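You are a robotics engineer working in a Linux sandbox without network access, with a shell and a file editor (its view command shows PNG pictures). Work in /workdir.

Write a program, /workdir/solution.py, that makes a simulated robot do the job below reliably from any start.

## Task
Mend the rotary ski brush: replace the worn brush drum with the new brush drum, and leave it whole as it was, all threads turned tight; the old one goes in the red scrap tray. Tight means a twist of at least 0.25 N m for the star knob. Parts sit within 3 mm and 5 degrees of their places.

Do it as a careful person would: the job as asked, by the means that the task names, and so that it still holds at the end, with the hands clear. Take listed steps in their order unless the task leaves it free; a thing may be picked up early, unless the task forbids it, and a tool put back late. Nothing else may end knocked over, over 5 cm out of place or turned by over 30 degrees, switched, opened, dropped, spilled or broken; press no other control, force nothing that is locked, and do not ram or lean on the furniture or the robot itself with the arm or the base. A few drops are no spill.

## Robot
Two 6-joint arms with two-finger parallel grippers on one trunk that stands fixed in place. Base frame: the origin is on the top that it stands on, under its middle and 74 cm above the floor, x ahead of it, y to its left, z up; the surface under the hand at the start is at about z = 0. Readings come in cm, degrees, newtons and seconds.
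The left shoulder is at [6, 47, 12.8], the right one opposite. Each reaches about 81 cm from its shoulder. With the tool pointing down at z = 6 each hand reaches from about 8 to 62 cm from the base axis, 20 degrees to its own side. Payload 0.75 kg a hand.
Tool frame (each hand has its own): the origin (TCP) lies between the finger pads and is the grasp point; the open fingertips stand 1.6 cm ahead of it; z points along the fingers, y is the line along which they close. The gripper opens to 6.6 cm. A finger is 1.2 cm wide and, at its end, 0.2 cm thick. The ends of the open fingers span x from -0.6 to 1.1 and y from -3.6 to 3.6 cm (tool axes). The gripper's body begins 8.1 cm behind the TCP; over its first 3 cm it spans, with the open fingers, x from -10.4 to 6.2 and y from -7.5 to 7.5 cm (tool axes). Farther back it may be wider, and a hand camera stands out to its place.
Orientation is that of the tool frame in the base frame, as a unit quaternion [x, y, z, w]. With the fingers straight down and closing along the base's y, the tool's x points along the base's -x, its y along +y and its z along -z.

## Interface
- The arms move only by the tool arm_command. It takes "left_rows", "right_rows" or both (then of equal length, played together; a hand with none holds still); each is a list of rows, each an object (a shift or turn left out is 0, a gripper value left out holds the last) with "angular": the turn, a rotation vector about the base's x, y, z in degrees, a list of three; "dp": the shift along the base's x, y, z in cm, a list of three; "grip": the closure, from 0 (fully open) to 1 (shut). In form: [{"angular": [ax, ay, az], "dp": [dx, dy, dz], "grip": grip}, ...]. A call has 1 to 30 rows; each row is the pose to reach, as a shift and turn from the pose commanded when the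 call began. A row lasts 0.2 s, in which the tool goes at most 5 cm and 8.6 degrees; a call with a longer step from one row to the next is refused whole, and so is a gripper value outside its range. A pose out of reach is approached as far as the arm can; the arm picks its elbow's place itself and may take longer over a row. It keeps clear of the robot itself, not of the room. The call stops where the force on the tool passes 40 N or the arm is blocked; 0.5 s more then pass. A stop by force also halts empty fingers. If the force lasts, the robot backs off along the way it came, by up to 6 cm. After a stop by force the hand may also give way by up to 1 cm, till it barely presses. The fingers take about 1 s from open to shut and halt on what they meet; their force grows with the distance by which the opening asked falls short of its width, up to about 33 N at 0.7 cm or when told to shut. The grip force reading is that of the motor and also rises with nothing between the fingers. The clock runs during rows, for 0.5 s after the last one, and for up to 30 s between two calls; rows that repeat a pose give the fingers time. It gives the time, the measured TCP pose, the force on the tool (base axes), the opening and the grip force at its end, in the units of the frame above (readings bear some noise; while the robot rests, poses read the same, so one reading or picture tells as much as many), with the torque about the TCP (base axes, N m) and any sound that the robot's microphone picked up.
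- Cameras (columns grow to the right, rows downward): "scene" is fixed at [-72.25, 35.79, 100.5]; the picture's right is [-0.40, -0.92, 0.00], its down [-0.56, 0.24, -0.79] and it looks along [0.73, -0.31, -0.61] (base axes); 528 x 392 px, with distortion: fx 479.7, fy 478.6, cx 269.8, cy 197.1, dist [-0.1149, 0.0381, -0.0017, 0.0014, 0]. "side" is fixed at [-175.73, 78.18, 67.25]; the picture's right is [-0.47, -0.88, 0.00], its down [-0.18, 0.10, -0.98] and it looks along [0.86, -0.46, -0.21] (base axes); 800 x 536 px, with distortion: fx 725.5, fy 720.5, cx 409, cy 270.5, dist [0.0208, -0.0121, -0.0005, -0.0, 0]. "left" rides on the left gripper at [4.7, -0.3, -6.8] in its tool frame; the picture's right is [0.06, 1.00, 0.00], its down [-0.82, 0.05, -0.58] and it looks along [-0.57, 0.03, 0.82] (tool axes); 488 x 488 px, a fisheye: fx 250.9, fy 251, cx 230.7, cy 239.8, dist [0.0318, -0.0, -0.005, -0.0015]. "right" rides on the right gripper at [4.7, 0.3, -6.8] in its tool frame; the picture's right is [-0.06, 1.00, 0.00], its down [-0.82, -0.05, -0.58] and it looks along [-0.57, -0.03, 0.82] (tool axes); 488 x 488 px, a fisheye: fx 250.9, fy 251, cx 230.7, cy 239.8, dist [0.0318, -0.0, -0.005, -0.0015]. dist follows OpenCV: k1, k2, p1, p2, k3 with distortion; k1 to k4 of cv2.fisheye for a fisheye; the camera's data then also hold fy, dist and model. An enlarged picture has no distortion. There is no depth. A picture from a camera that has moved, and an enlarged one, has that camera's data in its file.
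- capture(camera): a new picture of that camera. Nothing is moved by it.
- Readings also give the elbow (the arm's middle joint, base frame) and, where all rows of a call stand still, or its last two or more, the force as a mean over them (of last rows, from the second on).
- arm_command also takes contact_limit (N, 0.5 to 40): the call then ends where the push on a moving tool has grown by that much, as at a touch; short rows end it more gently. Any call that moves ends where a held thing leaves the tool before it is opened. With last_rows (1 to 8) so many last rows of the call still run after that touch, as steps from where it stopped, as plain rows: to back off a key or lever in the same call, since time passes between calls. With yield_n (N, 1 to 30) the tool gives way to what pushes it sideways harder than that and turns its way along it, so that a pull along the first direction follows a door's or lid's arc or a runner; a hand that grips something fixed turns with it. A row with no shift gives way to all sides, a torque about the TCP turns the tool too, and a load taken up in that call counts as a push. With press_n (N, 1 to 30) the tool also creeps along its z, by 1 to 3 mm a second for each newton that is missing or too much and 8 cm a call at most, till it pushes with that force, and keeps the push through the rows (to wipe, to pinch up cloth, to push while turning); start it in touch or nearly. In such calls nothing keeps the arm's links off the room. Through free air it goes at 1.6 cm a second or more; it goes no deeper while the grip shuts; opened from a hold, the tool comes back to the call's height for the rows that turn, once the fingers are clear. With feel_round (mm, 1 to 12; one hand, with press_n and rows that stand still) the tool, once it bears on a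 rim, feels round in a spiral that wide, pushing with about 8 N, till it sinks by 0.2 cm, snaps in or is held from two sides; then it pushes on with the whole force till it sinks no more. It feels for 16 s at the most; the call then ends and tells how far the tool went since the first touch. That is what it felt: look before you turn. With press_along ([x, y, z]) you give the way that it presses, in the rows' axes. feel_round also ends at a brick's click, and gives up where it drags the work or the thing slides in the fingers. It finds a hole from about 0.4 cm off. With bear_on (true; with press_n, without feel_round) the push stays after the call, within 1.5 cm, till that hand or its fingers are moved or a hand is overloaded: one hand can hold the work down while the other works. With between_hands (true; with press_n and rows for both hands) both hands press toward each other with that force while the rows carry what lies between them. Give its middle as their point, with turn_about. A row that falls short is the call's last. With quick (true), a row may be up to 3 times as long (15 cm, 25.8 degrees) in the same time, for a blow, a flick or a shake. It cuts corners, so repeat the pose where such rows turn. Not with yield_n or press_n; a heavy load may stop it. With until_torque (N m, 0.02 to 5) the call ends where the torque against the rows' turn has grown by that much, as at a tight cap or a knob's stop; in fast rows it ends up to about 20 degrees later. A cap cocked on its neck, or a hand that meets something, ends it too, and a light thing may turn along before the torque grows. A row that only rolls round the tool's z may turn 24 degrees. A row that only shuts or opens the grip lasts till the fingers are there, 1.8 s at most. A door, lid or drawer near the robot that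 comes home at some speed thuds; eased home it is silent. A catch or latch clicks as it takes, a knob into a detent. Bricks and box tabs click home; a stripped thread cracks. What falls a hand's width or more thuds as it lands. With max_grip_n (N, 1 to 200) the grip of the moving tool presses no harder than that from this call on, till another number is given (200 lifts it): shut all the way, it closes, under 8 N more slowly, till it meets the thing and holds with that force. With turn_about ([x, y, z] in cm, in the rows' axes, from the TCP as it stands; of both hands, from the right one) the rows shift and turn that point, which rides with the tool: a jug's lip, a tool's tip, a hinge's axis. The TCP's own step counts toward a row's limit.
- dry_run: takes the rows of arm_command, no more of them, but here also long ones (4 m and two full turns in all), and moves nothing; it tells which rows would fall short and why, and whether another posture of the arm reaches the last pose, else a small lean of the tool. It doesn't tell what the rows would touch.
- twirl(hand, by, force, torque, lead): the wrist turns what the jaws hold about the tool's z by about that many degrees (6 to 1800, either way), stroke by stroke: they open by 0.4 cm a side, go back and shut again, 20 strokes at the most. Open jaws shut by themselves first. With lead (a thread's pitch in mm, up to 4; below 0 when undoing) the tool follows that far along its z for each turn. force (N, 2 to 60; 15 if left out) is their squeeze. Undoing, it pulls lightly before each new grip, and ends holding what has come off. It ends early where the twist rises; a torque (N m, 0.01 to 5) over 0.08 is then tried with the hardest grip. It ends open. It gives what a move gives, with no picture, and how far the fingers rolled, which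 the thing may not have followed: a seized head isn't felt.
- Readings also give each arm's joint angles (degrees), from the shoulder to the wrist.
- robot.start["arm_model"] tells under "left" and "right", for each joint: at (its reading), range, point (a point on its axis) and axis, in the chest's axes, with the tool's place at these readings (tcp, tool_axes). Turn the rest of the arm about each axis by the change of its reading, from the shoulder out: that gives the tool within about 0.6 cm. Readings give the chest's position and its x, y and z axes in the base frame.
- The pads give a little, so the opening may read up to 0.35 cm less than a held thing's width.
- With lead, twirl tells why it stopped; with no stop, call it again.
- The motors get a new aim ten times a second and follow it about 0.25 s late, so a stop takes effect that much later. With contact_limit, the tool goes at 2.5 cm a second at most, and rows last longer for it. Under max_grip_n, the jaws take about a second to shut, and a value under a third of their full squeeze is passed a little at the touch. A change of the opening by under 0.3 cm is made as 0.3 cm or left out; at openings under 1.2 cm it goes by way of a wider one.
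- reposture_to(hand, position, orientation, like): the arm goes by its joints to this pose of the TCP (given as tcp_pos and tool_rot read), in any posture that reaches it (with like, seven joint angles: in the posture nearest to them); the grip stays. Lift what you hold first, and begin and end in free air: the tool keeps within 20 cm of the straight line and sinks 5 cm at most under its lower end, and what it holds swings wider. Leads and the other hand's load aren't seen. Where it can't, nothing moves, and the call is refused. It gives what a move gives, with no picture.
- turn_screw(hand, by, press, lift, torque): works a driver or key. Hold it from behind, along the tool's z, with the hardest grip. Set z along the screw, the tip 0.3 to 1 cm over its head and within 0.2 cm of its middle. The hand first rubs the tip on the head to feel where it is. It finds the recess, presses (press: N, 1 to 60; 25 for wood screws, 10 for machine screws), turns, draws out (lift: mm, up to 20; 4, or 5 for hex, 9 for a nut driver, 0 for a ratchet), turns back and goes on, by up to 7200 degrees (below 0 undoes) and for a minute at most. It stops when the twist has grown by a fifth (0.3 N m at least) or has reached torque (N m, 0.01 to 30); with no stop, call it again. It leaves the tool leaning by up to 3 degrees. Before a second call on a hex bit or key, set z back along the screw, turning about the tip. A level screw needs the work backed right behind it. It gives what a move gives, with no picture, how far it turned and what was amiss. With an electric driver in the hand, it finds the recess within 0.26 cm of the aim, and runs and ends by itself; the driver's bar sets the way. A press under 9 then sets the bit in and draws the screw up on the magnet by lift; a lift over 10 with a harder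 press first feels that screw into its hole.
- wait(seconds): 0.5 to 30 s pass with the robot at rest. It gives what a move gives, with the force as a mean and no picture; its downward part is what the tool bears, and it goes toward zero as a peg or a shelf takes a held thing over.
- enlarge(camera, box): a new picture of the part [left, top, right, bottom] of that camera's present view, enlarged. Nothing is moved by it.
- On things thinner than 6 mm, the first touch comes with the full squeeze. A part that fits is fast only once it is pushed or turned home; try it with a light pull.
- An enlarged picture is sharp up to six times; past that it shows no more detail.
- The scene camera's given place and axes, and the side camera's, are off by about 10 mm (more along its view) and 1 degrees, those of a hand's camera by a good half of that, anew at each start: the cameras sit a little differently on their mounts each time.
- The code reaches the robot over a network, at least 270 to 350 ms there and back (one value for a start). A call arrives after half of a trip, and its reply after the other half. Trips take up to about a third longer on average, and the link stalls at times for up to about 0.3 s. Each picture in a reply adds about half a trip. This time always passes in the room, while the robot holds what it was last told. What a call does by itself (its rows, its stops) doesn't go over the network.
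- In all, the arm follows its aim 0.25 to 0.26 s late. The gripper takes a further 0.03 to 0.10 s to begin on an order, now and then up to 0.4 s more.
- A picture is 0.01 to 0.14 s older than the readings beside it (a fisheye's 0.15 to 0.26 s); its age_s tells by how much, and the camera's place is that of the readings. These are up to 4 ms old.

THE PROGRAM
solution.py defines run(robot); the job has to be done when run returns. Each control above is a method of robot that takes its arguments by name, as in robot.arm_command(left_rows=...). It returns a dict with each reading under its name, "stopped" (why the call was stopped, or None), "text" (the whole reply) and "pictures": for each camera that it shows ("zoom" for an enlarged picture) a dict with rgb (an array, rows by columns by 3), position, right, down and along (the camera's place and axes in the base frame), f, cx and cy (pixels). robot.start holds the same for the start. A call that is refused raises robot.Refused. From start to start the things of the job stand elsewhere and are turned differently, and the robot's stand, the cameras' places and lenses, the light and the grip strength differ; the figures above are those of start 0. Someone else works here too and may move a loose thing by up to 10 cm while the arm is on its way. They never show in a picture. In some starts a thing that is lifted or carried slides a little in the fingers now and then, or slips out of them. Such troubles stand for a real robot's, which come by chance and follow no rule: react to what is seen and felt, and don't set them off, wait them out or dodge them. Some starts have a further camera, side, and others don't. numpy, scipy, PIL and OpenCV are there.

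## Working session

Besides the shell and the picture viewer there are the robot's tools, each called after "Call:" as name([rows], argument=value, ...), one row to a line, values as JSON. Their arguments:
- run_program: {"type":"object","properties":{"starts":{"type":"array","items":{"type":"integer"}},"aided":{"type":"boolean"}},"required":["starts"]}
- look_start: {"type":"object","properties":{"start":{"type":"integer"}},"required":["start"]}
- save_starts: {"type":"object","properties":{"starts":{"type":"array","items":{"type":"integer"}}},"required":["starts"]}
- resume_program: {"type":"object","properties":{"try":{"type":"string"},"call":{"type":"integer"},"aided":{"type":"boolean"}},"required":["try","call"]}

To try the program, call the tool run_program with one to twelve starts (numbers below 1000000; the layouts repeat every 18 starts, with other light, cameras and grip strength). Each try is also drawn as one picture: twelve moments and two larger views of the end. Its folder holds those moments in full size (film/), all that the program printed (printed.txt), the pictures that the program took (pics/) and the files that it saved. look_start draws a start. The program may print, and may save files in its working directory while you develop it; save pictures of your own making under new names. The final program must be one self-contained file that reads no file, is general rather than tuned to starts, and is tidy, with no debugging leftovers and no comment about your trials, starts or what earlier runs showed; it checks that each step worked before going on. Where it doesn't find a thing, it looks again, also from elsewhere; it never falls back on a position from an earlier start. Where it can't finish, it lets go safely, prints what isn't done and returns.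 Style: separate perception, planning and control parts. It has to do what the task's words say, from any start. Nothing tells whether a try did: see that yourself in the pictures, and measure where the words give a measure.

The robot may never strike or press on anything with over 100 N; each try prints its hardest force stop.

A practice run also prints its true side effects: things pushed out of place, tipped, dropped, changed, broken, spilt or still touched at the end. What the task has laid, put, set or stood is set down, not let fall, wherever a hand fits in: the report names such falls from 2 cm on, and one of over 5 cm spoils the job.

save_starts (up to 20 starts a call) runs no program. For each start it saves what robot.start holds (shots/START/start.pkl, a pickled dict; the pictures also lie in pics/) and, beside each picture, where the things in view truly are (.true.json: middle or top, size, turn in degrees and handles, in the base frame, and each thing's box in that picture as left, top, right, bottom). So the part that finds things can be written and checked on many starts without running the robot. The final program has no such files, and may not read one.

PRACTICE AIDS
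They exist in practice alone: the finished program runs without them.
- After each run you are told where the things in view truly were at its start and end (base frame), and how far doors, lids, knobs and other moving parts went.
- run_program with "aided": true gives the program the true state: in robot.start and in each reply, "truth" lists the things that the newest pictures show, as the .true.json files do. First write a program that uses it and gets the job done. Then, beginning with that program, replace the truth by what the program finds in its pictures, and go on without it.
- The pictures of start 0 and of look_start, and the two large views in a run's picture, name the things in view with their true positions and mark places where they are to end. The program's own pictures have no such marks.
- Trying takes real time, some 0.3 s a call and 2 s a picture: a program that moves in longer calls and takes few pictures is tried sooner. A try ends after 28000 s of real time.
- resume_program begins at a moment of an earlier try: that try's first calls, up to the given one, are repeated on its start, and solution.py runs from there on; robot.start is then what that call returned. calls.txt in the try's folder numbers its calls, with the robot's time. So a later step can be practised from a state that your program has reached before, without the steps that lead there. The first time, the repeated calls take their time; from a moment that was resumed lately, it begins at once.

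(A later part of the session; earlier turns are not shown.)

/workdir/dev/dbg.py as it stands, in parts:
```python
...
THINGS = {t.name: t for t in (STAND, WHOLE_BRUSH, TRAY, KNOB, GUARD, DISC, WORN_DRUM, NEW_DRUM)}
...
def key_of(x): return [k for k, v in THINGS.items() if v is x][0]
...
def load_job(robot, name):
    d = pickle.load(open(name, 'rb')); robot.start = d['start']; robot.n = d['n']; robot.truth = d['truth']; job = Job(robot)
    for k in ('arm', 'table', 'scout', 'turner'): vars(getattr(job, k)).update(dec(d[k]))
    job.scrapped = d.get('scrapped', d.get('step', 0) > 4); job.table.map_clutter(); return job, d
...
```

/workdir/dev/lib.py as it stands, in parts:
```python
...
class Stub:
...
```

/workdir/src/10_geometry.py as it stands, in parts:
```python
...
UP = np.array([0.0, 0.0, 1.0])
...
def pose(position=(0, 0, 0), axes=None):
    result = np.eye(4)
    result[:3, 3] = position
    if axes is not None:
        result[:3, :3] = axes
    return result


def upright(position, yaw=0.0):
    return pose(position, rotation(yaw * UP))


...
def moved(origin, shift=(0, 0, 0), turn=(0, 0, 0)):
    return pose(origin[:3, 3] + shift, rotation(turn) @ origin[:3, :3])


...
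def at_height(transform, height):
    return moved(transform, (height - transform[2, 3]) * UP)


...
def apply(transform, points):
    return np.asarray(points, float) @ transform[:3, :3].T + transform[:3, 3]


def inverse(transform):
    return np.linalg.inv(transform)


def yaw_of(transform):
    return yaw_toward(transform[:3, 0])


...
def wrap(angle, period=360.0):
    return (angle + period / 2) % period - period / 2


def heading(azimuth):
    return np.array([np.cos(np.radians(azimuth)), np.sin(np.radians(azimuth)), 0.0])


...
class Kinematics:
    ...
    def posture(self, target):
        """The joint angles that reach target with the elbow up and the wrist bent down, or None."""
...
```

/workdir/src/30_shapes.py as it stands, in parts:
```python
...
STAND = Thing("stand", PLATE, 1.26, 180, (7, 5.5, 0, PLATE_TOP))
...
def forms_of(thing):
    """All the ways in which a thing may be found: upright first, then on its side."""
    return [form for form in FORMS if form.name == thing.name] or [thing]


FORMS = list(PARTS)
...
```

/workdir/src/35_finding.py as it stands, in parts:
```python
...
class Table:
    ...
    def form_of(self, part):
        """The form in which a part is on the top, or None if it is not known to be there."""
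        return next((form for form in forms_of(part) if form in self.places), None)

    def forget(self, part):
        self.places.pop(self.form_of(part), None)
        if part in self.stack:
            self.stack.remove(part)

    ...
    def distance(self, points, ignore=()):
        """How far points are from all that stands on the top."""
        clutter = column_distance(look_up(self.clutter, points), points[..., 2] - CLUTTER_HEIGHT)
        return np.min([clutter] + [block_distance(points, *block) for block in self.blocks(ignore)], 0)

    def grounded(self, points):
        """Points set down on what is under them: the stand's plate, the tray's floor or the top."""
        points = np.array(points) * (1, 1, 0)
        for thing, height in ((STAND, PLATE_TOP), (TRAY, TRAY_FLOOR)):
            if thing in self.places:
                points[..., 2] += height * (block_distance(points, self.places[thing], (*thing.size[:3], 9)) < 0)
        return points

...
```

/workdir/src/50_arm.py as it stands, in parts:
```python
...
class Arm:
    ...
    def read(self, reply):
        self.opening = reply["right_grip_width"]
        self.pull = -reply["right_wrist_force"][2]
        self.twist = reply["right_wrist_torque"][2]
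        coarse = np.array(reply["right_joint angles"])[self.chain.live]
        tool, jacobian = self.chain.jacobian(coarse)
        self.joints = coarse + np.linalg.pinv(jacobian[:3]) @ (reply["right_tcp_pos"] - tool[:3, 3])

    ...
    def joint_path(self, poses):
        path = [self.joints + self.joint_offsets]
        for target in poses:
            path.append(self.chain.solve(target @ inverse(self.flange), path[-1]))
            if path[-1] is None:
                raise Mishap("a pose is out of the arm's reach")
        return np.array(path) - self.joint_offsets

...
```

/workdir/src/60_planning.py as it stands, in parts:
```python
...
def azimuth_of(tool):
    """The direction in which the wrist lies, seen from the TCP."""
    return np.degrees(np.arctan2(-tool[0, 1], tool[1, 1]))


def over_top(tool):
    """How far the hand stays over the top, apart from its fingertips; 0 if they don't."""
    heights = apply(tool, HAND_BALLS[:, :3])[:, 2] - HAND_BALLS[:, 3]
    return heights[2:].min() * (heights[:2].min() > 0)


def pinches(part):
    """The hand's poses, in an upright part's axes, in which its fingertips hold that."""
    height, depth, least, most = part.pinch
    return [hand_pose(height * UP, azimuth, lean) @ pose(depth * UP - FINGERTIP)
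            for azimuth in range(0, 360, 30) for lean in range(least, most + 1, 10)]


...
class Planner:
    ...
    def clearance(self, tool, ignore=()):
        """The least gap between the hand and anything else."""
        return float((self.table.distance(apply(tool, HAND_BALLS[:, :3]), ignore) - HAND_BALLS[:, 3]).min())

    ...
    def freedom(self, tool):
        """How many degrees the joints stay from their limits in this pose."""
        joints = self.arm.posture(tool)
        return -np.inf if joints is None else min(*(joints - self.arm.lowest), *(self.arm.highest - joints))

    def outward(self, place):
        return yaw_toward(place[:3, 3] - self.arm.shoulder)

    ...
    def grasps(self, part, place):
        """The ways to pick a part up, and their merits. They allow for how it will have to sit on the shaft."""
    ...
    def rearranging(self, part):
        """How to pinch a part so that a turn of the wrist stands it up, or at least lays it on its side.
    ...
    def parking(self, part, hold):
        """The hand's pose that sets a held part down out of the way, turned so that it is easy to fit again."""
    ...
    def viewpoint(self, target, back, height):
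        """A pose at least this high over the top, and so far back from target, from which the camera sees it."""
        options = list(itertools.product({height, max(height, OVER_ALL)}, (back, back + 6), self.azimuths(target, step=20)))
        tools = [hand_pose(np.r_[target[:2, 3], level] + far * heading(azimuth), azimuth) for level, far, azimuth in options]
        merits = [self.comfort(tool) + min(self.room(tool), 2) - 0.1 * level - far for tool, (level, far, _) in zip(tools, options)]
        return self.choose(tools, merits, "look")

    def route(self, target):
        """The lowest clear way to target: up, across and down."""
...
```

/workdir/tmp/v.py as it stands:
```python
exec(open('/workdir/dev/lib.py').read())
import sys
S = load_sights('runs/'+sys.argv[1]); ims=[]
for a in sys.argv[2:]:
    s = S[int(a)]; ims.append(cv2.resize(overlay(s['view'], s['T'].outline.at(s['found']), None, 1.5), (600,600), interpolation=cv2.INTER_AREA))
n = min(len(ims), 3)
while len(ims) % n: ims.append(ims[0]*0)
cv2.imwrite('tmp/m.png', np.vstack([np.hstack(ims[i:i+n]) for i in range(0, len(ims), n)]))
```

```bash
cd /workdir && cat dev/dbg.py dev/lib.py dev/t21.py dev/t23.py dev/main.py dev/main_d.py dev/build.sh dev/sum.sh dev/v.py
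```

```text
import pickle, os, copyreg, time, functools, traceback
np.set_printoptions(precision=2, suppress=True, linewidth=190)
NAMES = {'star knob': 'star knob', 'dust guard': 'dust guard', 'clamp disc': 'clamp disc', 'worn drum': 'worn brush drum', 'new drum': 'new brush drum', 'scrap tray': 'red scrap tray', 'stand': 'brush stand', 'brush': 'brush stand', 'shaft': 'brush stand'}
THINGS = {t.name: t for t in (STAND, WHOLE_BRUSH, TRAY, KNOB, GUARD, DISC, WORN_DRUM, NEW_DRUM)}
LOG = None
for _f, _k in zip(FORMS[5:], 'Gback Gface Wside Wprop Nside Nprop Kside Ktip Kinv Dprop'.split()): THINGS[_k] = _f
OLD = dict(F0='Gback', F1='Gface', F2='Wside', F3='Nside')
def key_of(x): return [k for k, v in THINGS.items() if v is x][0]
def log(*a):
    if LOG is not None: print(*a, file=LOG, flush=True)
class Spy:
    def __init__(s, robot): s.r = robot; s.start = robot.start; s.Refused = robot.Refused; s.truth = robot.start.get('truth') or []; s.log = []; s.n = 0; s.last = robot.start; s.t = 0; s.held = lambda: None
    def __getattr__(s, name):
        def call(**kw):
            s.n += 1; r = getattr(s.r, name)(**kw)
            for t in r.get('truth') or []:
                old = [u for u in s.truth if u['name'] == t['name']]; held = s.held()
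                if old and 'centre' in t and t['name'] != held and (np.linalg.norm(np.subtract(t['centre'], old[0]['centre'])) > 0.6 or abs(t.get('tilt', 0) - old[0].get('tilt', 0)) > 10):
                    log('   ** MOVED', s.n, name, t['name'], old[0]['centre'], '->', t['centre'], 'yaw', old[0]['yaw'], t['yaw'], 'tilt', t.get('tilt'))
            if r.get('truth'): s.truth = r['truth'] + [dict(t, stale=True) for t in s.truth if t['name'] not in [u['name'] for u in r['truth']]]
            s.log.append((name, kw, {k: v for k, v in r.items() if k != 'pictures'}))
            if 't' in r:
                s.last = r; s.t = r['t']
                extra = [x for x in r['text'].split('\n') if not x.startswith(('left_', 'right_', 'chest', 't:', 'right joints'))]
                if extra: log('   >>', s.n, str(extra)[:400])
            return r
        return call
    def thing(s, name):
        for t in s.truth:
            if t['name'] == NAMES.get(name, name): return t
        return dict(name=name, centre=[0,0,0], yaw=0, tilt=0, foot_top_z=[0,0], stale=True)
    def brief(s, name):
        t = s.thing(name); return f"{name} {t.get('centre')} y{t['yaw']} t{t.get('tilt')} f{t.get('foot_top_z', [0])[0]}{' (stale)' if t.get('stale') else ''}"
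def overlay(view, outline, name, scale=1.5):
    im = cv2.resize(np.clip(255*(view.rgb[:,:,::-1]/255.)**0.7,0,255).astype(np.uint8), None, fx=scale, fy=scale, interpolation=cv2.INTER_CUBIC)
    if outline is not None:
        px = view.project(outline.points)
        for u, ok in zip((px+0.5)*scale-0.5, view.shows(px)):
            if np.abs(u).max() < 1e4: cv2.circle(im, (int(u[0]*16), int(u[1]*16)), 14, (0,255,0) if ok else (0,0,255), -1, cv2.LINE_AA, 4)
    if name: cv2.imwrite(name, im)
    return im
def enc(x):
    if isinstance(x, Thing): return ('THING', key_of(x))
    if isinstance(x, dict): return {enc(k): enc(v) for k, v in x.items()}
    if isinstance(x, list): return [enc(v) for v in x]
    return x
def dec(x):
    if isinstance(x, tuple) and len(x) == 2 and isinstance(x[0], str) and x[0] == 'THING': return THINGS[x[1]]
    if isinstance(x, dict): return {dec(k): dec(v) for k, v in x.items()}
    if isinstance(x, list): return [dec(v) for v in x]
    return x
def plain(o): return enc({k: v for k, v in vars(o).items() if not isinstance(v, (Arm, Table, Planner, Scout, Handler, Turner, Kinematics, View, Spy)) and k != 'robot'})
def save_job(job, name, **kw):
    pickle.dump(dict({k: plain(getattr(job, k)) for k in ('arm', 'table', 'scout', 'turner')}, scrapped=job.scrapped, start=job.robot.start, n=job.robot.n, truth=job.robot.truth, **kw), open(name, 'wb'))
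def load_job(robot, name):
    d = pickle.load(open(name, 'rb')); robot.start = d['start']; robot.n = d['n']; robot.truth = d['truth']; job = Job(robot)
    for k in ('arm', 'table', 'scout', 'turner'): vars(getattr(job, k)).update(dec(d[k]))
    job.scrapped = d.get('scrapped', d.get('step', 0) > 4); job.table.map_clutter(); return job, d
SIGHTS = []
def instrument(robot, job):
    g = globals(); plain_sight, plain_fit, plain_find = g['fit_thing'], g['fit_pose'], g['likely_places']; last = {}
    def fit(*a, **k):
        r = plain_fit(*a, **k); last['fit'] = r; return r
    def spy_sight(view, thing, guess, **k):
        t0 = time.process_time(); r = plain_sight(view, thing, guess, **k); T, q = last['fit']
        log(f'   sight#{len(SIGHTS)} {key_of(thing)} q{q:.2f}', T[:3,3], f'y{yaw_of(T):.1f} t{tilt_of(T):.1f} d', gap(T, guess)[:3], '|', robot.brief(thing.name), f'{time.process_time()-t0:.1f}s', 'NONE' if r[1] <= SURE else '')
        SIGHTS.append(dict(thing=key_of(thing), picture=view.picture, camera=view.camera, tool=view.tool, hidden=np.packbits(view.hidden), guess=guess, k=k, found=T, q=q, truth=robot.truth, n=robot.n))
        return r
    def spy_find(thing, views, table, *a):
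        t0 = time.process_time(); r = plain_find(thing, views, table, *a)
        log('   find', thing[0].name, [(*p[:2,3].round(1).tolist(), round(yaw_of(p))) for p in r[:4]], '|', robot.brief(thing[0].name), f'{time.process_time()-t0:.1f}s'); return r
    g['fit_thing'], g['fit_pose'], g['likely_places'] = spy_sight, fit, spy_find
    arm = job.arm; robot.held = lambda: arm.load and NAMES[arm.load.name]
    def state():
        e = gap(arm.pose, arm.goal); r = robot.last
        return f"p{arm.pose[:3,3]} az{azimuth_of(arm.pose):.0f} err{e[:3]} w{arm.opening} F{r['right_wrist_force']} Tz{arm.twist}" + (' | ' + robot.brief(arm.load.name) if arm.load else '')
    def trace(cls, name, level, after=True):
        f = getattr(cls, name)
        @functools.wraps(f)
        def w(self, *a, **k):
            args = ' '.join(key_of(x) if isinstance(x, Thing) else f'{x:.0f}' if isinstance(x, (int, float)) else '' for x in a)
            if level < 2: log(' '*level + f'[{robot.n} {robot.t}] {name} {args}')
            r = f(self, *a, **k)
            if level >= 2: log(' '*level + f'[{robot.n} {robot.t}] {name} {args}', r if isinstance(r, bool) else '', state(), robot.brief('star knob') + ' ' + robot.brief('stand') if name == 'turn' else '')
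            return r
        setattr(cls, name, w)
    for cls, names in ((Job, 'remove scrap fit screw_on recover look_for withdraw'), (Scout, 'get_bearings')):
        for n in names.split(): trace(cls, n, 0)
    for cls, names in ((Scout, 'calibrate search check_stand inspect approach measure_hold'), (Handler, 'grasp take_off let_go set_down put_on rearrange'), (Turner, 'reach take_off start_thread tighten')):
        for n in names.split(): trace(cls, n, 1)
    trace(Turner, 'turn', 2)
    for n in 'follow grip lower rises feel_for_hole'.split(): trace(Arm, n, 4)
    plain_init = Mishap.__init__
    def init(self, *a): log('!!!! MISHAP', robot.n, robot.t, *a, state()); Exception.__init__(self, *a)
    Mishap.__init__ = init
def dev_run(robot, state=None, only=None, hook=None):
    global LOG
    LOG = open('log.txt', 'w'); robot = Spy(robot); first = 0
    if state: job, d = load_job(robot, state); first = d['step']
    else: job = Job(robot)
    instrument(robot, job); steps = job.steps(); done = True
    try:
        if hook: hook(job, robot)
        for k in range(first, only or len(steps)):
            if k: save_job(job, f'state{k}.pkl', step=k); log(f'==== step {k} at call {robot.n}')
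            if not job.insist(steps[k][1]): print('NOT DONE', steps[k][0]); done = False; break
        if not only: job.insist(job.withdraw)
        else: save_job(job, f'state{only}.pkl', step=only)
        print('done' if done else 'gave up', robot.n, robot.t)
    except Exception as e:
        log('!!!! MISHAP CRASH', traceback.format_exc()); print('CRASH', repr(e)[:100])
    finally:
        pickle.dump(SIGHTS, open('sights.pkl', 'wb')); pickle.dump(robot.log, open('calls.pkl', 'wb'))
def after_slip(part, n):
    def hook(job, robot):
        robot.n = n; job.arm.read(robot.last); job.arm.start_afresh(); job.table.forget(part); job.insist(job.recover)
    return hook
def dropper(plan, seed=0):
    """Test aid: opens the fingers for a moment during long carries. plan: part -> how many times."""
    def hook(job, robot):
        rng = np.random.default_rng(int(abs(robot.start['right_tcp_pos'][0]) * 1000) + seed); arm = job.arm; plain = robot.__getattr__('arm_command')
        def command(**kw):
            rows = kw['right_rows']; part = arm.load
            if part and plan.get(part, 0) > 0 and (part is not KNOB or NEW_DRUM in job.table.stack) and len(rows) >= 5 and np.linalg.norm(rows[-1].get('dp', [0,0,0])[:2]) > 8 and rng.random() < 0.7 and tilt_of(arm.pose @ arm.hold) < 20:
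                plan[part] -= 1; k = int(rng.integers(1, len(rows) - 1)); rows = [dict(r) for r in rows]
                rows[k]['grip'] = max(0, 1 - (part.width + 0.5) / FULL_OPENING); rows = rows[:k+3] + [rows[min(k+2, len(rows)-1)]] * 3
                plain(right_rows=rows); r = plain(right_rows=[dict(grip=1)]); r['stopped'] = 'dropped'
                log('!!!! TEST DROP', robot.n, 'row', k, robot.brief(part.name)); return r
            return plain(**kw)
        robot.arm_command = command
    return hook
import glob, json, pickle, sys, os
for _f in sorted(glob.glob('/workdir/src/*.py')): exec(compile(open(_f).read(), _f, 'exec'))
exec(compile(open('/workdir/dev/dbg.py').read(), '/workdir/dev/dbg.py', 'exec'))
def shot(s):
    start = pickle.load(open(f'/workdir/shots/{s}/start.pkl','rb')); seen = {}
    for f in glob.glob(f'/workdir/shots/{s}/pics/*.true.json'):
        d = json.load(open(f)); d = d if isinstance(d, list) else d.get('things', d)
        for t in d: seen[t['name']] = t
    return start, seen
class Stub:
    Refused = KeyError
    def dry_run(s, **k): return {'text': ''}
def load_run(path, s):
    views, log, truth0, cal = pickle.load(open(path + '/views.pkl', 'rb')); r = Stub(); r.start = shot(s % 18)[0]; job = Job(r); arm = job.arm
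    arm.joint_offsets, arm.flange, arm.mount = cal['off'], cal['flange'], cal['mount']; out = []
    for tag, pic, joints, truth in views:
        v = arm.view(pic); v.tag = tag; v.truth = {t['name']: t for t in truth}; v.j0 = joints; out.append(v)
    return job, out, log
def load_sights(path):
    out = []
    for s in pickle.load(open(path + '/sights.pkl', 'rb')):
        v = View(s['picture'], s['camera']); v.tool = s['tool']; v.hidden = np.unpackbits(s['hidden'])[:v.hidden.size].reshape(v.hidden.shape) > 0
        s['view'] = v; s['T'] = THINGS.get(OLD.get(s['thing'], s['thing'])); s['truth'] = {t['name']: t for t in s['truth']}; out.append(s)
    return out
def layout_truth(s):
    t = dict(shot(s % 18)[1]); k = s % 18
    t['brush stand'] = dict(centre=[3.5,-16.3,6.6] if k in (0,3,4,11) else [7.1,-12.7,6.6] if k in (1,15,16) else [10.6,-16.3,6.6], yaw=-45)
    return t
exec(open('/workdir/dev/lib.py').read())
F = FALLEN[int(sys.argv[1])]; rng = np.random.default_rng(1); ok = n = 0
lean = lambda t: np.degrees(np.arctan2(-(t[:3,2] @ heading(azimuth_of(t))), -t[2,2]))
for s in (95,96,99,101,102,103,104,106):
  for rep in range(int(sys.argv[2])):
    r = Stub(); r.n=0; job, d = load_job(r, f'runs/032_start{s}/state7.pkl'); pl, arm, table = job.planner, job.arm, job.table
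    a, b = table.places[GUARD][:3,3], table.places[STAND][:3,3]; table.forget(F.part)
    while True:
        place = upright((a + rng.uniform(0, 1) * (b - a) + rng.normal(0, 6, 3)) * (1,1,0), rng.uniform(-180, 180))
        if table.distance(place[:3,3][None])[0] > 4.5: break
    table.places[F] = place; t0 = time.time(); msg = f'{s} {place[:2,3]} {yaw_of(place):4.0f} room {table.distance(place[:3,3][None], [F])[0]:.0f}'; n += 1
    try:
        pl.viewpoint(place, back=0, height=12)
        tool = pl.raising(F)
        if tool[:3, 2] @ place[:3, 0] > 0: place = moved(place, turn=180 * UP)
        msg += f' pick side {wrap(azimuth_of(tool)-pl.outward(tool)):.0f} lean {lean(tool):.0f} free {pl.freedom(tool):.0f} clr {pl.clearance(tool,[F]):.1f}'
        way = pl.route(moved(tool, 5*UP)); arm.joint_path(way)
        arm.load, arm.hold = F.part, inverse(tool) @ place @ F.lie; table.forget(F.part); arm.joints = arm.posture(at_height(tool, 14))
        end = pl.parking(F.part, arm.hold); way = pl.route(moved(end, 3*UP)); jp = arm.joint_path(way)
        low = min(apply(t @ arm.hold, F.part.hull)[:,2].min() for t in way)
        msg += f' | park {end[:2,3]} side {wrap(azimuth_of(end)-pl.outward(end)):.0f} lean {lean(end):.0f} free {pl.freedom(end):.0f} low {low:.1f} j6 {jp[0,5]:.0f}>{jp[-1,5]:.0f}'
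        p = end @ arm.hold; table.places[F.part] = upright(p[:3,3], yaw_of(p)); arm.load = None; arm.joints = arm.posture(moved(end, 4.5*UP))
        arm.joint_path(pl.route(pl.viewpoint(p, back=0, height=30)))
        tools, merits = pl.grasps(F.part, table.places[F.part]); msg += f' | repick {max(merits):.1f}'; ok += 1
        if low < 1 or max(merits) < 0 or pl.freedom(end) < 5 or abs(tool[2,1]) > 0.1: print(msg)
    except Mishap as e: print(msg + ' MISHAP ' + str(e))
print(ok, n)
exec(open('/workdir/dev/lib.py').read())
S = load_sights('runs/'+sys.argv[1]); ims = []
for a in sys.argv[2:]:
    k, _, name = a.partition(':'); s = S[int(k)]; T = THINGS[name] if name else s['T']; v = s['view']
    f, q = fit_thing(v, T, s['found'] if name or s['q'] > 0.5 else s['guess'], **dict(s['k'], turn=min(s['k'].get('turn', 30), 30)))
    print(k, key_of(T), round(q, 2), f[:3,3], round(yaw_of(f), 1))
    c = v.project(apply(f, T.face*UP)); R = int(1.25*T.radius*v.scale(apply(f, T.face*UP)))
    im = overlay(v, T.outline.at(f), None, 2); M = np.float32([[150/R, 0, 300-c[0]*300/R], [0, 150/R, 300-c[1]*300/R]])
    ims.append(cv2.warpAffine(im, M, (600, 600), flags=cv2.INTER_AREA))
n = min(len(ims), 3)
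while len(ims) % n: ims.append(ims[0]*0)
cv2.imwrite('tmp/m.png', np.vstack([np.hstack(ims[i:i+n]) for i in range(0, len(ims), n)]))
def run(robot): dev_run(robot)
def run(robot):
    Turner.tighten = lambda self: setattr(self, 'undone', 0)
    dev_run(robot, hook=dropper({GUARD: 2, DISC: 1, WORN_DRUM: 1, NEW_DRUM: 1, KNOB: 2}), only=9)
#!/bin/bash
cd /workdir; cat src/*.py dev/dbg.py $1 > solution.py; python3 -m py_compile solution.py
#!/bin/bash
for r in /workdir/runs/$1_*; do echo "$(basename $r): $(grep -c 'sight#' $r/log.txt) sights, low: $(grep 'sight#' $r/log.txt | grep -E 'q0\.[0-6]|NONE' | sed -E 's/ +sight(#[0-9]+) (.*) (q[0-9.]+) .*[0-9]s ?(NONE)?/\1 \2 \3\4/' | tr '\n' ';') $(tail -1 $r/printed.txt)"; grep -E "MISHAP|MOVED|>>" $r/log.txt | cut -c1-${2:-200} | head -${3:-8}; done
exec(open('/workdir/dev/lib.py').read())
ims=[]
for a in sys.argv[1:]:
    run, ks = a.split(':'); S = load_sights('runs/'+run.replace('_', '_start'))
    for k in ks.split(','):
        s = S[int(k)]; ims.append(cv2.resize(overlay(s['view'], s['T'].outline.at(s['found']), None, 1.5), (500,500), interpolation=cv2.INTER_AREA))
n = min(len(ims), 3)
while len(ims) % n: ims.append(ims[0]*0)
cv2.imwrite('tmp/m.png', np.vstack([np.hstack(ims[i:i+n]) for i in range(0, len(ims), n)]))
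```

```bash
cd /workdir && cp -r src old/src_1425 && cat > dev/t21.py <<'EOF'
exec(open('/workdir/dev/lib.py').read())
rng = np.random.default_rng(1)
lean = lambda t: np.degrees(np.arctan2(-(t[:3,2] @ heading(azimuth_of(t))), -t[2,2]))
for key in sys.argv[2:]:
  F0 = THINGS[key]; P = forms_of(F0)[0]; ok = n = 0; goes = []
  for s in (126,127,128,129,130,131,132,133):
    for rep in range(int(sys.argv[1])):
      r = Stub(); r.n=0; job, d = load_job(r, f'runs/037_start{s}/state5.pkl'); pl, arm, table = job.planner, job.arm, job.table
      a, b = table.places[table.form_of(P)][:3,3], table.places[STAND][:3,3]; table.forget(P); F = F0
      while True:
        place = upright((a + rng.uniform(0, 1) * (b - a) + rng.normal(0, 6, 3)) * (1,1,0), rng.uniform(-180, 180))
        if table.distance(place[:3,3][None])[0] > P.radius + 0.5 and table.grounded(place[:3,3])[2] == 0: break
      table.places[F] = place; t0 = time.time(); msg = f'{key} {s} {place[:2,3]} {yaw_of(place):4.0f} room {table.distance(place[:3,3][None], [F])[0]:.0f}'; n += 1; show = False
      try:
        for go in range(4):
          pl.viewpoint(place, back=0, height=12)
          tool, form, pl_ = pl.rearranging(F)
          msg += f' \n    pick side {wrap(azimuth_of(tool)-pl.outward(tool)):.0f} lean {lean(tool):.0f} roll {tool[2,1]:.2f} z{tool[2,3]:.1f} free {pl.freedom(tool):.0f} clr {pl.clearance(tool,[F]):.1f} -> {key_of(form)}'
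          way = pl.route(tool @ pose(-RUN_UP*UP)); arm.joint_path(way)
          arm.load, arm.hold = form, inverse(tool) @ pl_; table.forget(F); arm.joints = arm.posture(at_height(tool, 14))
          end = pl.parking(form, arm.hold); way = pl.route(moved(end, 3*UP)); jp = arm.joint_path(way)
          low = min(apply(t @ arm.hold, form.hull)[:,2].min() for t in way)
          msg += f' | park {end[:2,3]} z{end[2,3]:.1f} side {wrap(azimuth_of(end)-pl.outward(end)):.0f} lean {lean(end):.0f} roll {end[2,1]:.2f} free {pl.freedom(end):.0f} low {low:.1f} j6 {jp[0,5]:.0f}>{jp[-1,5]:.0f}'
          p = end @ arm.hold; place = table.places[form] = upright(p[:3,3], yaw_of(p)); arm.load = None; arm.joints = arm.posture(moved(end, 4.5*UP))
          arm.joint_path(pl.route(pl.viewpoint(p, back=0, height=30))); F = form
          show |= low < 1 or pl.freedom(end) < 3
          if not form.fallen: break
        tools, merits = pl.grasps(P, table.places[P]); msg += f' | repick {max(merits):.1f}'; ok += 1; goes.append(go+1)
        if show or max(merits) < 0 or n <= 2: print(msg, f'{time.time()-t0:.0f}s')
      except (Mishap, KeyError) as e: print(msg + ' MISHAP ' + repr(e)[:80])
  print('==', key, ok, n, goes)
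EOF
(timeout 570 python3 dev/t21.py 1 Gback Gface Nside Nprop > tmp/a.txt 2>&1 &) ; timeout 570 python3 dev/t21.py 1 Kside Ktip Kinv Dprop; sleep 5; cat tmp/a.txt
```

```text
Kside 126 [ 19.91 -27.76] -170 room 4 
    pick side -45 lean -10 roll 0.00 z3.1 free 14 clr 3.0 -> Kside | park [ 16.62 -29.79] z3.1 side -87 lean -10 roll 0.00 free 8 low 2.7 j6 54>103 
    pick side -87 lean 0 roll 0.00 z3.1 free 18 clr 4.6 -> Kside | park [ 16.82 -29.9 ] z3.1 side -87 lean 0 roll 0.00 free 18 low 2.7 j6 86>86 
    pick side -87 lean -0 roll 0.00 z3.1 free 18 clr 4.6 -> Kside | park [ 16.82 -29.9 ] z3.1 side -87 lean 0 roll 0.00 free 18 low 2.7 j6 86>86 
    pick side -87 lean -0 roll 0.00 z3.1 free 18 clr 4.6 -> Kside | park [ 16.82 -29.9 ] z3.1 side -87 lean 0 roll 0.00 free 18 low 2.7 j6 86>86 MISHAP KeyError(Part(name='star knob', outline=Outline(points=array([[ 2.02,  0.09,  2.
Kside 127 [ 14.15 -22.2 ]  169 room 4 
    pick side -83 lean 10 roll 0.00 z3.0 free 11 clr 1.5 -> Kside | park [ 23. -18.] z3.0 side -86 lean 10 roll 0.00 free 22 low 2.7 j6 72>74 
    pick side -86 lean 0 roll 0.00 z3.0 free 16 clr 3.8 -> Kside | park [ 22.81 -17.91] z3.1 side -86 lean -0 roll 0.00 free 16 low 2.7 j6 86>87 
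    pick side -86 lean 0 roll 0.00 z3.0 free 16 clr 3.8 -> Kside | park [ 22.81 -17.91] z3.1 side -86 lean -0 roll 0.00 free 16 low 2.7 j6 86>87 
    pick side -86 lean 0 roll 0.00 z3.0 free 16 clr 3.8 -> Kside | park [ 22.81 -17.91] z3.1 side -86 lean -0 roll 0.00 free 16 low 2.7 j6 86>87 MISHAP KeyError(Part(name='star knob', outline=Outline(points=array([[ 2.02,  0.09,  2.
Kside 128 [ 12.57 -29.71]  122 room 5 
    pick side -127 lean 10 roll 0.00 z3.0 free 17 clr 3.6 -> Kside | park [ 17. -30.] z3.0 side -86 lean 10 roll 0.00 free 29 low 2.7 j6 114>69 
    pick side -87 lean 0 roll 0.00 z3.0 free 19 clr 5.1 -> Kside | park [ 16.82 -29.9 ] z3.1 side -87 lean -0 roll 0.00 free 19 low 2.7 j6 86>86 
    pick side -87 lean 0 roll 0.00 z3.0 free 19 clr 5.1 -> Kside | park [ 16.82 -29.9 ] z3.1 side -87 lean -0 roll 0.00 free 19 low 2.7 j6 86>86 
    pick side -87 lean 0 roll 0.00 z3.0 free 19 clr 5.1 -> Kside | park [ 16.82 -29.9 ] z3.1 side -87 lean -0 roll 0.00 free 19 low 2.7 j6 86>86 MISHAP KeyError(Part(name='star knob', outline=Outline(points=array([[ 2.02,  0.09,  2.
Kside 131 [ 39.49 -40.4 ]  -66 room 5 
    pick side -77 lean -20 roll -0.00 z3.1 free 54 clr 3.9 -> Kside | park [ 32.88 -64.22] z3.1 side -86 lean -20 roll -0.00 free 45 low 2.7 j6 99>114 
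    pick side -86 lean -20 roll -0.00 z3.1 free 45 clr 4.1 -> Kside | park [ 32.88 -64.22] z3.1 side -86 lean -20 roll -0.00 free 45 low 2.7 j6 108>114 
    pick side -86 lean -20 roll -0.00 z3.1 free 45 clr 4.1 -> Kside | park [ 32.88 -64.22] z3.1 side -86 lean -20 roll -0.00 free 45 low 2.7 j6 108>114 
    pick side -86 lean -20 roll -0.00 z3.1 free 45 clr 4.1 -> Kside | park [ 32.88 -64.22] z3.1 side -86 lean -20 roll -0.00 free 45 low 2.7 j6 108>114 MISHAP KeyError(Part(name='star knob', outline=Outline(points=array([[ 2.02,  0.09,  2.
Kside 133 [ 23.55 -26.51]  -92 room 9 
    pick side -140 lean 40 roll -0.00 z2.6 free 23 clr 0.2 -> star knob | park [ 33.38 -63.29] z2.6 side -87 lean -50 roll -0.00 free 31 low 3.0 j6 92>140 | repick -4.1 5s
== Kside 4 8 [2, 1, 1, 1]
Ktip 126 [ 32.95 -43.02]  -16 room 8 
    pick side -44 lean 17 roll -0.38 z2.9 free 49 clr 3.1 -> star knob | park [ 25.04 -49.58] z2.8 side -87 lean -30 roll -0.00 free 30 low 3.0 j6 49>132 | repick 3.7 5s
Ktip 127 [ 12.49 -28.03]    8 room 3 
    pick side -82 lean 6 roll -0.38 z3.0 free 8 clr 1.1 -> star knob | park [ 32.93 -67.38] z2.7 side -47 lean -40 roll -0.00 free 40 low 3.0 j6 81>113 | repick -inf 6s
Ktip 131 [ 11.13 -29.77]   22 room 4 
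    pick side -49 lean 20 roll -0.00 z2.9 free 17 clr 1.1 -> star knob | park [ 31.23 -65.65] z2.8 side -87 lean -30 roll 0.00 free 45 low 3.0 j6 38>126 | repick -5.4 6s
== Ktip 8 8 [1, 1, 1, 1, 1, 1, 1, 1]
Kinv 126 [ 32.62 -41.94] -123 room 8 
    pick side -14 lean -40 roll 0.00 z1.8 free 15 clr 2.3 -> Kside | park [ 15.59 -32.3 ] z2.4 side -84 lean 50 roll 0.00 free 35 low 2.7 j6 46>25 
    pick side -87 lean -0 roll 0.00 z3.1 free 16 clr 2.5 -> Kside | park [ 16.82 -29.9 ] z3.1 side -87 lean 0 roll 0.00 free 18 low 2.7 j6 86>86 
    pick side -87 lean 0 roll 0.00 z3.1 free 18 clr 4.6 -> Kside | park [ 16.82 -29.9 ] z3.1 side -87 lean 0 roll 0.00 free 18 low 2.7 j6 86>86 
    pick side -87 lean -0 roll 0.00 z3.1 free 18 clr 4.6 -> Kside | park [ 16.82 -29.9 ] z3.1 side -87 lean 0 roll 0.00 free 18 low 2.7 j6 86>86 MISHAP KeyError(Part(name='star knob', outline=Outline(points=array([[ 2.02,  0.09,  2.
Kinv 127 [ 18.76 -19.69]   38 room 5 MISHAP NoRoom('the hand has no room to pinch the star knob')
Kinv 131 [ 32.4  -35.19]  154 room 4 
    pick side -49 lean 40 roll -0.00 z1.5 free 45 clr -0.2 -> Kside | park [ 31.29 -67.8 ] z2.8 side -107 lean -50 roll -0.00 free 25 low 2.7 j6 36>147 
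    pick side -106 lean -40 roll -0.00 z2.9 free 30 clr 5.8 -> Kside | park [ 31.09 -65.86] z2.9 side -86 lean -40 roll -0.00 free 36 low 2.7 j6 135>135 
    pick side -86 lean -30 roll -0.00 z3.0 free 46 clr 4.6 -> Kside | park [ 30.98 -66.03] z3.0 side -86 lean -30 roll -0.00 free 46 low 2.7 j6 117>126 
    pick side -86 lean -30 roll -0.00 z3.0 free 46 clr 4.6 -> Kside | park [ 30.98 -66.03] z3.0 side -86 lean -30 roll -0.00 free 46 low 2.7 j6 117>126 MISHAP KeyError(Part(name='star knob', outline=Outline(points=array([[ 2.02,  0.09,  2.
Kinv 132 [ 26.88 -37.82]  -54 room 12 
    pick side -79 lean -40 roll 0.00 z1.8 free 19 clr 5.9 -> Kside | park [ 21.55 -28.37] z2.4 side -84 lean 50 roll 0.00 free 46 low 2.7 j6 123>31 
    pick side -86 lean 0 roll 0.00 z3.1 free 24 clr 6.5 -> Kside | park [ 24.83 -25.87] z3.1 side -86 lean 0 roll 0.00 free 28 low 2.7 j6 86>86 
    pick side -86 lean -0 roll 0.00 z3.1 free 28 clr 4.3 -> Kside | park [ 24.83 -25.87] z3.0 side -86 lean 0 roll 0.00 free 28 low 2.7 j6 86>86 
    pick side -86 lean -0 roll 0.00 z3.1 free 28 clr 4.3 -> Kside | park [ 24.83 -25.87] z3.0 side -86 lean 0 roll 0.00 free 28 low 2.7 j6 86>86 MISHAP KeyError(Part(name='star knob', outline=Outline(points=array([[ 2.02,  0.09,  2.
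Kinv 133 [ 28.39 -21.39]  168 room 6 
    pick side -1 lean -40 roll 0.00 z1.8 free 27 clr 2.0 -> Kside | park [ 47.19 -38.64] z2.4 side -85 lean 50 roll 0.00 free 35 low 2.7 j6 4>51 
    pick side -86 lean 10 roll 0.00 z3.0 free 48 clr 3.9 -> Kside | park [ 39. -56.] z3.0 side -86 lean 10 roll 0.00 free 45 low 2.7 j6 81>76 
    pick side 92 lean 40 roll -0.00 z2.6 free 52 clr 2.5 -> star knob | park [ 33.38 -63.29] z2.6 side -87 lean -50 roll 0.00 free 31 low 3.0 j6 -59>140 | repick -4.1 14s
== Kinv 4 8 [2, 2, 3, 3]
Dprop 126 [ 21.18 -22.77]   54 room 3 
    pick side -32 lean 4 roll -0.23 z2.9 free 12 clr 1.0 -> clamp disc | park [ 18.9  -14.19] z2.1 side -6 lean -20 roll 0.00 free 6 low 3.0 j6 39>11 | repick 2.8 4s
Dprop 127 [ 37.73 -29.53]   27 room 4 
    pick side -1 lean 7 roll 0.00 z2.9 free 47 clr -0.1 -> clamp disc | park [ 24.81 -17.89] z2.1 side -86 lean -20 roll -0.00 free 8 low 3.0 j6 1>111 | repick -inf 5s
== Dprop 8 8 [1, 1, 1, 1, 1, 1, 1, 1]
Gback 126 [ 15.55 -30.26]  -71 room 9 
    pick side -117 lean 54 roll -0.50 z4.4 free 31 clr 1.5 -> dust guard | park [ 37.08 -53.48] z9.6 side -87 lean -40 roll -0.00 free 49 low 2.7 j6 72>122 | repick 11.4 3s
Gback 127 [ 30.22 -41.45]  -10 room 6 
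    pick side -19 lean 34 roll 0.50 z4.6 free 44 clr 2.8 -> dust guard | park [ 36.35 -53.48] z9.4 side -27 lean -60 roll -0.00 free 22 low 2.7 j6 -12>124 | repick 9.0 4s
Gback 129 [ 39.43 -50.06]   32 room 10 
    pick side -146 lean -20 roll 0.00 z5.0 free 22 clr 5.5 -> dust guard | park [ 38.02 -50.54] z8.8 side -145 lean 70 roll -0.00 free 25 low 3.0 j6 150>34 | repick -4.2 3s
Gback 131 [ 45.03 -50.  ]  -66 room 12 
    pick side -56 lean 12 roll 0.50 z4.8 free 42 clr 3.8 -> dust guard | park [ 32.89 -66.96] z9.0 side -47 lean -80 roll 0.00 free 14 low 3.0 j6 28>154 | repick -0.3 5s
== Gback 8 8 [1, 1, 1, 1, 1, 1, 1, 1]
Gface 126 [ 24.63 -43.61]   71 room 9 
    pick side 51 lean 4 roll -0.00 z2.7 free 34 clr 3.8 -> dust guard | park [ 35.36 -59.02] z9.0 side -88 lean -80 roll -0.00 free 27 low 3.0 j6 -48>144 | repick -5.7 4s
Gface 127 [ 35.21 -49.48]  -16 room 10 
    pick side -10 lean 4 roll -0.00 z2.7 free 59 clr 5.4 -> dust guard | park [ 37.5  -53.09] z9.0 side -108 lean -80 roll -0.00 free 16 low 3.0 j6 9>145 | repick -5.0 6s
Gface 129 [ 24.37 -38.94]  105 room 6 MISHAP NoRoom('the hand has no room to pinch the dust guard')
Gface 130 [ 28.24 -34.98]    2 room 5 
    pick side -22 lean 24 roll -0.00 z2.5 free 48 clr 0.9 -> dust guard | park [ 37.2  -45.19] z9.4 side -107 lean -60 roll -0.00 free 24 low 3.0 j6 17>142 | repick -4.0 5s
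Gface 131 [ 17.7  -35.89]    8 room 5 MISHAP NoRoom('the hand has no room to pinch the dust guard')
== Gface 6 8 [1, 1, 1, 1, 1, 1]
Nside 126 [10.18 -4.62] -174 room 6 
    pick side -79 lean 30 roll 0.00 z2.8 free 3 clr 1.4 -> Nside | park [ 25.36 -43.29] z2.8 side -128 lean 30 roll 0.00 free 20 low 3.0 j6 62>72 
    pick side -122 lean 30 roll 0.00 z2.8 free 20 clr 2.9 -> new drum | park [ 25.   -49.95] z4.9 side -86 lean -60 roll 0.00 free 17 low 3.0 j6 80>153 | repick 9.0 9s
Nside 127 [ 19.13 -21.78] -153 room 4 
    pick side -34 lean 30 roll 0.00 z2.8 free 23 clr 1.1 -> new drum | park [ 34.96 -27.97] z4.9 side -66 lean -60 roll -0.00 free 13 low 3.0 j6 24>137 | repick 11.4 7s
== Nside 8 8 [2, 1, 1, 1, 1, 1, 1, 1]
Nprop 126 [ 14.8  -10.51]   46 room 6 
    pick side 150 lean -15 roll 0.00 z4.5 free 4 clr 3.4 -> new drum | park [ 15.22 -30.21] z4.5 side -105 lean 50 roll 0.00 free 29 low 3.0 j6 -155>35 | repick 10.5 5s
Nprop 127 [ 14.31 -22.13]  -45 room 4 
    pick side -113 lean 15 roll 0.00 z4.4 free 18 clr 3.0 -> new drum | park [ 35. -28.] z4.9 side -66 lean -50 roll 0.00 free 17 low 3.0 j6 97>128 | repick 11.4 6s
== Nprop 8 8 [1, 1, 1, 2, 1, 1, 2, 1]
```

```bash
cd /workdir && cat > dev/t24.py <<'EOF'
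exec(open('/workdir/dev/lib.py').read())
lean = lambda t: np.degrees(np.arctan2(-(t[:3,2] @ heading(azimuth_of(t))), -t[2,2]))
for key, s, xy, yaw in (('Gface',129,(24.37,-38.94),105),('Gface',131,(17.7,-35.89),8),('Kinv',127,(18.76,-19.69),38)):
    part = THINGS[key]; r = Stub(); r.n=0; job, d = load_job(r, f'runs/037_start{s}/state5.pkl'); pl, arm, table = job.planner, job.arm, job.table
    table.forget(part); table.places[part] = upright((*xy,0), yaw); print(key, s, {k.name: v[:2,3].round().tolist() for k, v in table.places.items()})
    for pinch, end in itertools.product(pinches(part), np.arange(0, 360, part.period or 360)[:2]):
        place = table.places[part] @ upright((0, 0, 0), end) @ part.lie; tool = place @ pinch
        form = next((form for form in forms_of(part)[:2] if over_top(form.lie @ pinch) > 0.5), None)
        if form and over_top(tool) > 0.5 and abs(tool[2, 1]) < 0.2 and (key != 'Kinv' or abs(lean(tool)) > 25 and abs((form.lie@pinch)[2,1]) < 0.2):
            j = arm.posture(tool)
            print(f'  side {wrap(azimuth_of(tool)-pl.outward(tool)):.0f} lean {lean(tool):.0f} roll {tool[2,1]:.2f} {key_of(form)} clr {pl.clearance(tool,[part]):.1f} {pl.clearance(tool@pose(-4*UP),[part]):.1f} free {pl.freedom(tool):.0f} {pl.freedom(at_height(tool,24)):.0f}', None if j is None else j.round())
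print(arm.lowest, arm.highest)
for f in FORMS: print(key_of(f), np.round(f.size,1), round(f.face,1))
EOF
python3 dev/t24.py
```

```text
Gface 129 {'stand': [3.0, -16.0], 'new drum': [16.0, -36.0], 'scrap tray': [24.0, -24.0], 'star knob': [37.0, -38.0], 'clamp disc': [47.0, -30.0], 'worn drum': [24.0, -24.0], 'dust guard': [24.0, -39.0]}
  side -111 lean -44 roll 0.00 dust guard clr -2.6 -1.3 free 14 14 [ 62.  11. 133. -32.  72. 153.]
  side -111 lean -34 roll 0.00 dust guard clr -2.5 -0.0 free 18 18 [ 58.   4. 137. -29.  65. 148.]
  side -110 lean -24 roll 0.00 dust guard clr -1.5 0.0 free 23 23 [ 53.  -2. 140. -24.  58. 140.]
  side -110 lean -14 roll 0.00 dust guard clr -1.4 0.0 free 30 29 [ 46.  -8. 143. -17.  51. 129.]
  side 70 lean 4 roll -0.00 dust guard clr -1.4 0.1 free 33 32 [ 39. -10. 145.  -7.  47. -65.]
  side 69 lean 14 roll -0.00 dust guard clr -1.4 -0.0 free 29 28 [ 47.  -6. 142. -17.  52. -50.]
  side 69 lean 24 roll -0.00 dust guard clr -1.2 0.1 free 22 22 [ 54.  -1. 139. -23.  59. -40.]
  side 68 lean 34 roll -0.00 dust guard clr -1.5 0.5 free 17 17 [ 59.   6. 135. -28.  66. -32.]
  side 68 lean 44 roll -0.00 dust guard clr -1.5 -1.0 free 13 13 [ 63.  12. 132. -31.  72. -26.]
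Gface 131 {'stand': [11.0, -17.0], 'new drum': [25.0, -37.0], 'scrap tray': [33.0, -19.0], 'star knob': [37.0, -38.0], 'clamp disc': [29.0, -48.0], 'worn drum': [33.0, -19.0], 'dust guard': [18.0, -36.0]}
  side 152 lean -44 roll 0.00 dust guard clr -2.6 -2.0 free 9 4 [  24.   15.  125.   16.   82. -166.]
  side 152 lean -34 roll 0.00 dust guard clr -2.6 -1.4 free 11 10 [  26.    8.  130.   14.   74. -164.]
  side 152 lean -24 roll 0.00 dust guard clr -2.2 -1.0 free 14 16 [  28.    1.  136.   13.   66. -161.]
  side 151 lean -14 roll 0.00 dust guard clr -1.5 -0.4 free 18 22 [  31.   -7.  141.   11.   58. -157.]
  side -28 lean 4 roll -0.00 dust guard clr -1.1 -0.1 free 32 29 [ 35. -12. 146.   6.  50.  29.]
  side -28 lean 14 roll -0.00 dust guard clr -1.9 -0.6 free 38 22 [ 31.  -5. 140.  10.  58.  23.]
  side -28 lean 24 roll -0.00 dust guard clr -2.4 -1.0 free 44 16 [ 28.   2. 134.  13.  66.  19.]
  side -28 lean 34 roll -0.00 dust guard clr -2.6 -1.6 free 49 9 [ 26.  10. 129.  14.  74.  16.]
  side -27 lean 44 roll -0.00 dust guard clr -2.6 -1.8 free 44 3 [ 24.  17. 124.  15.  82.  14.]
Kinv 127 {'stand': [7.0, -13.0], 'new drum': [32.0, -25.0], 'scrap tray': [19.0, -34.0], 'dust guard': [39.0, -50.0], 'clamp disc': [45.0, -28.0], 'worn drum': [20.0, -34.0], 'star knob': [19.0, -20.0]}
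  side 154 lean -40 roll 0.00 Kside clr -1.2 -3.7 free 9 1 [  57.   29.  101.   12.   88. -166.]
  side -148 lean -40 roll 0.00 Kside clr 1.5 2.3 free 1 1 [ 75.  28. 103. -15.  87. 163.]
  side -26 lean 40 roll -0.00 Kside clr -1.6 -4.1 free 19 2 [ 57.  29. 101.  12.  88.  14.]
  side 32 lean 40 roll -0.00 Kside clr 1.1 2.2 free 1 1 [ 75.  28. 102. -14.  86. -17.]
[ -66. -104.    2. -175. -105. -175.] [ 76.  70. 178. 175. 126. 175.]
star knob [0.  0.  2.1 2.3] 2.2
dust guard [0.  0.  3.9 9.2] 8.1
clamp disc [0.  0.  2.2 1.2] 1.2
worn drum [0.  0.  2.7 7. ] 7
new drum [0.  0.  2.7 7. ] 7
Gback [3.5 3.9 0.  7.8] 3.6
Gface [3.9 3.9 0.  4.8] 2.8
Wside [3.5 2.7 0.  5.4] 3.7
Wprop [4.3 2.7 0.  7.7] 4.7
Nside [3.5 2.7 0.  5.4] 3.7
Nprop [4.3 2.7 0.  7.7] 4.7
Kside [1.1 2.1 0.  3.9] 2.7
Ktip [2.2 2.1 0.  3.8] 2.2
Kinv [2.1 2.1 0.  2.3] 1.6
Dprop [2.2 2.2 0.  3. ] 2.0
```

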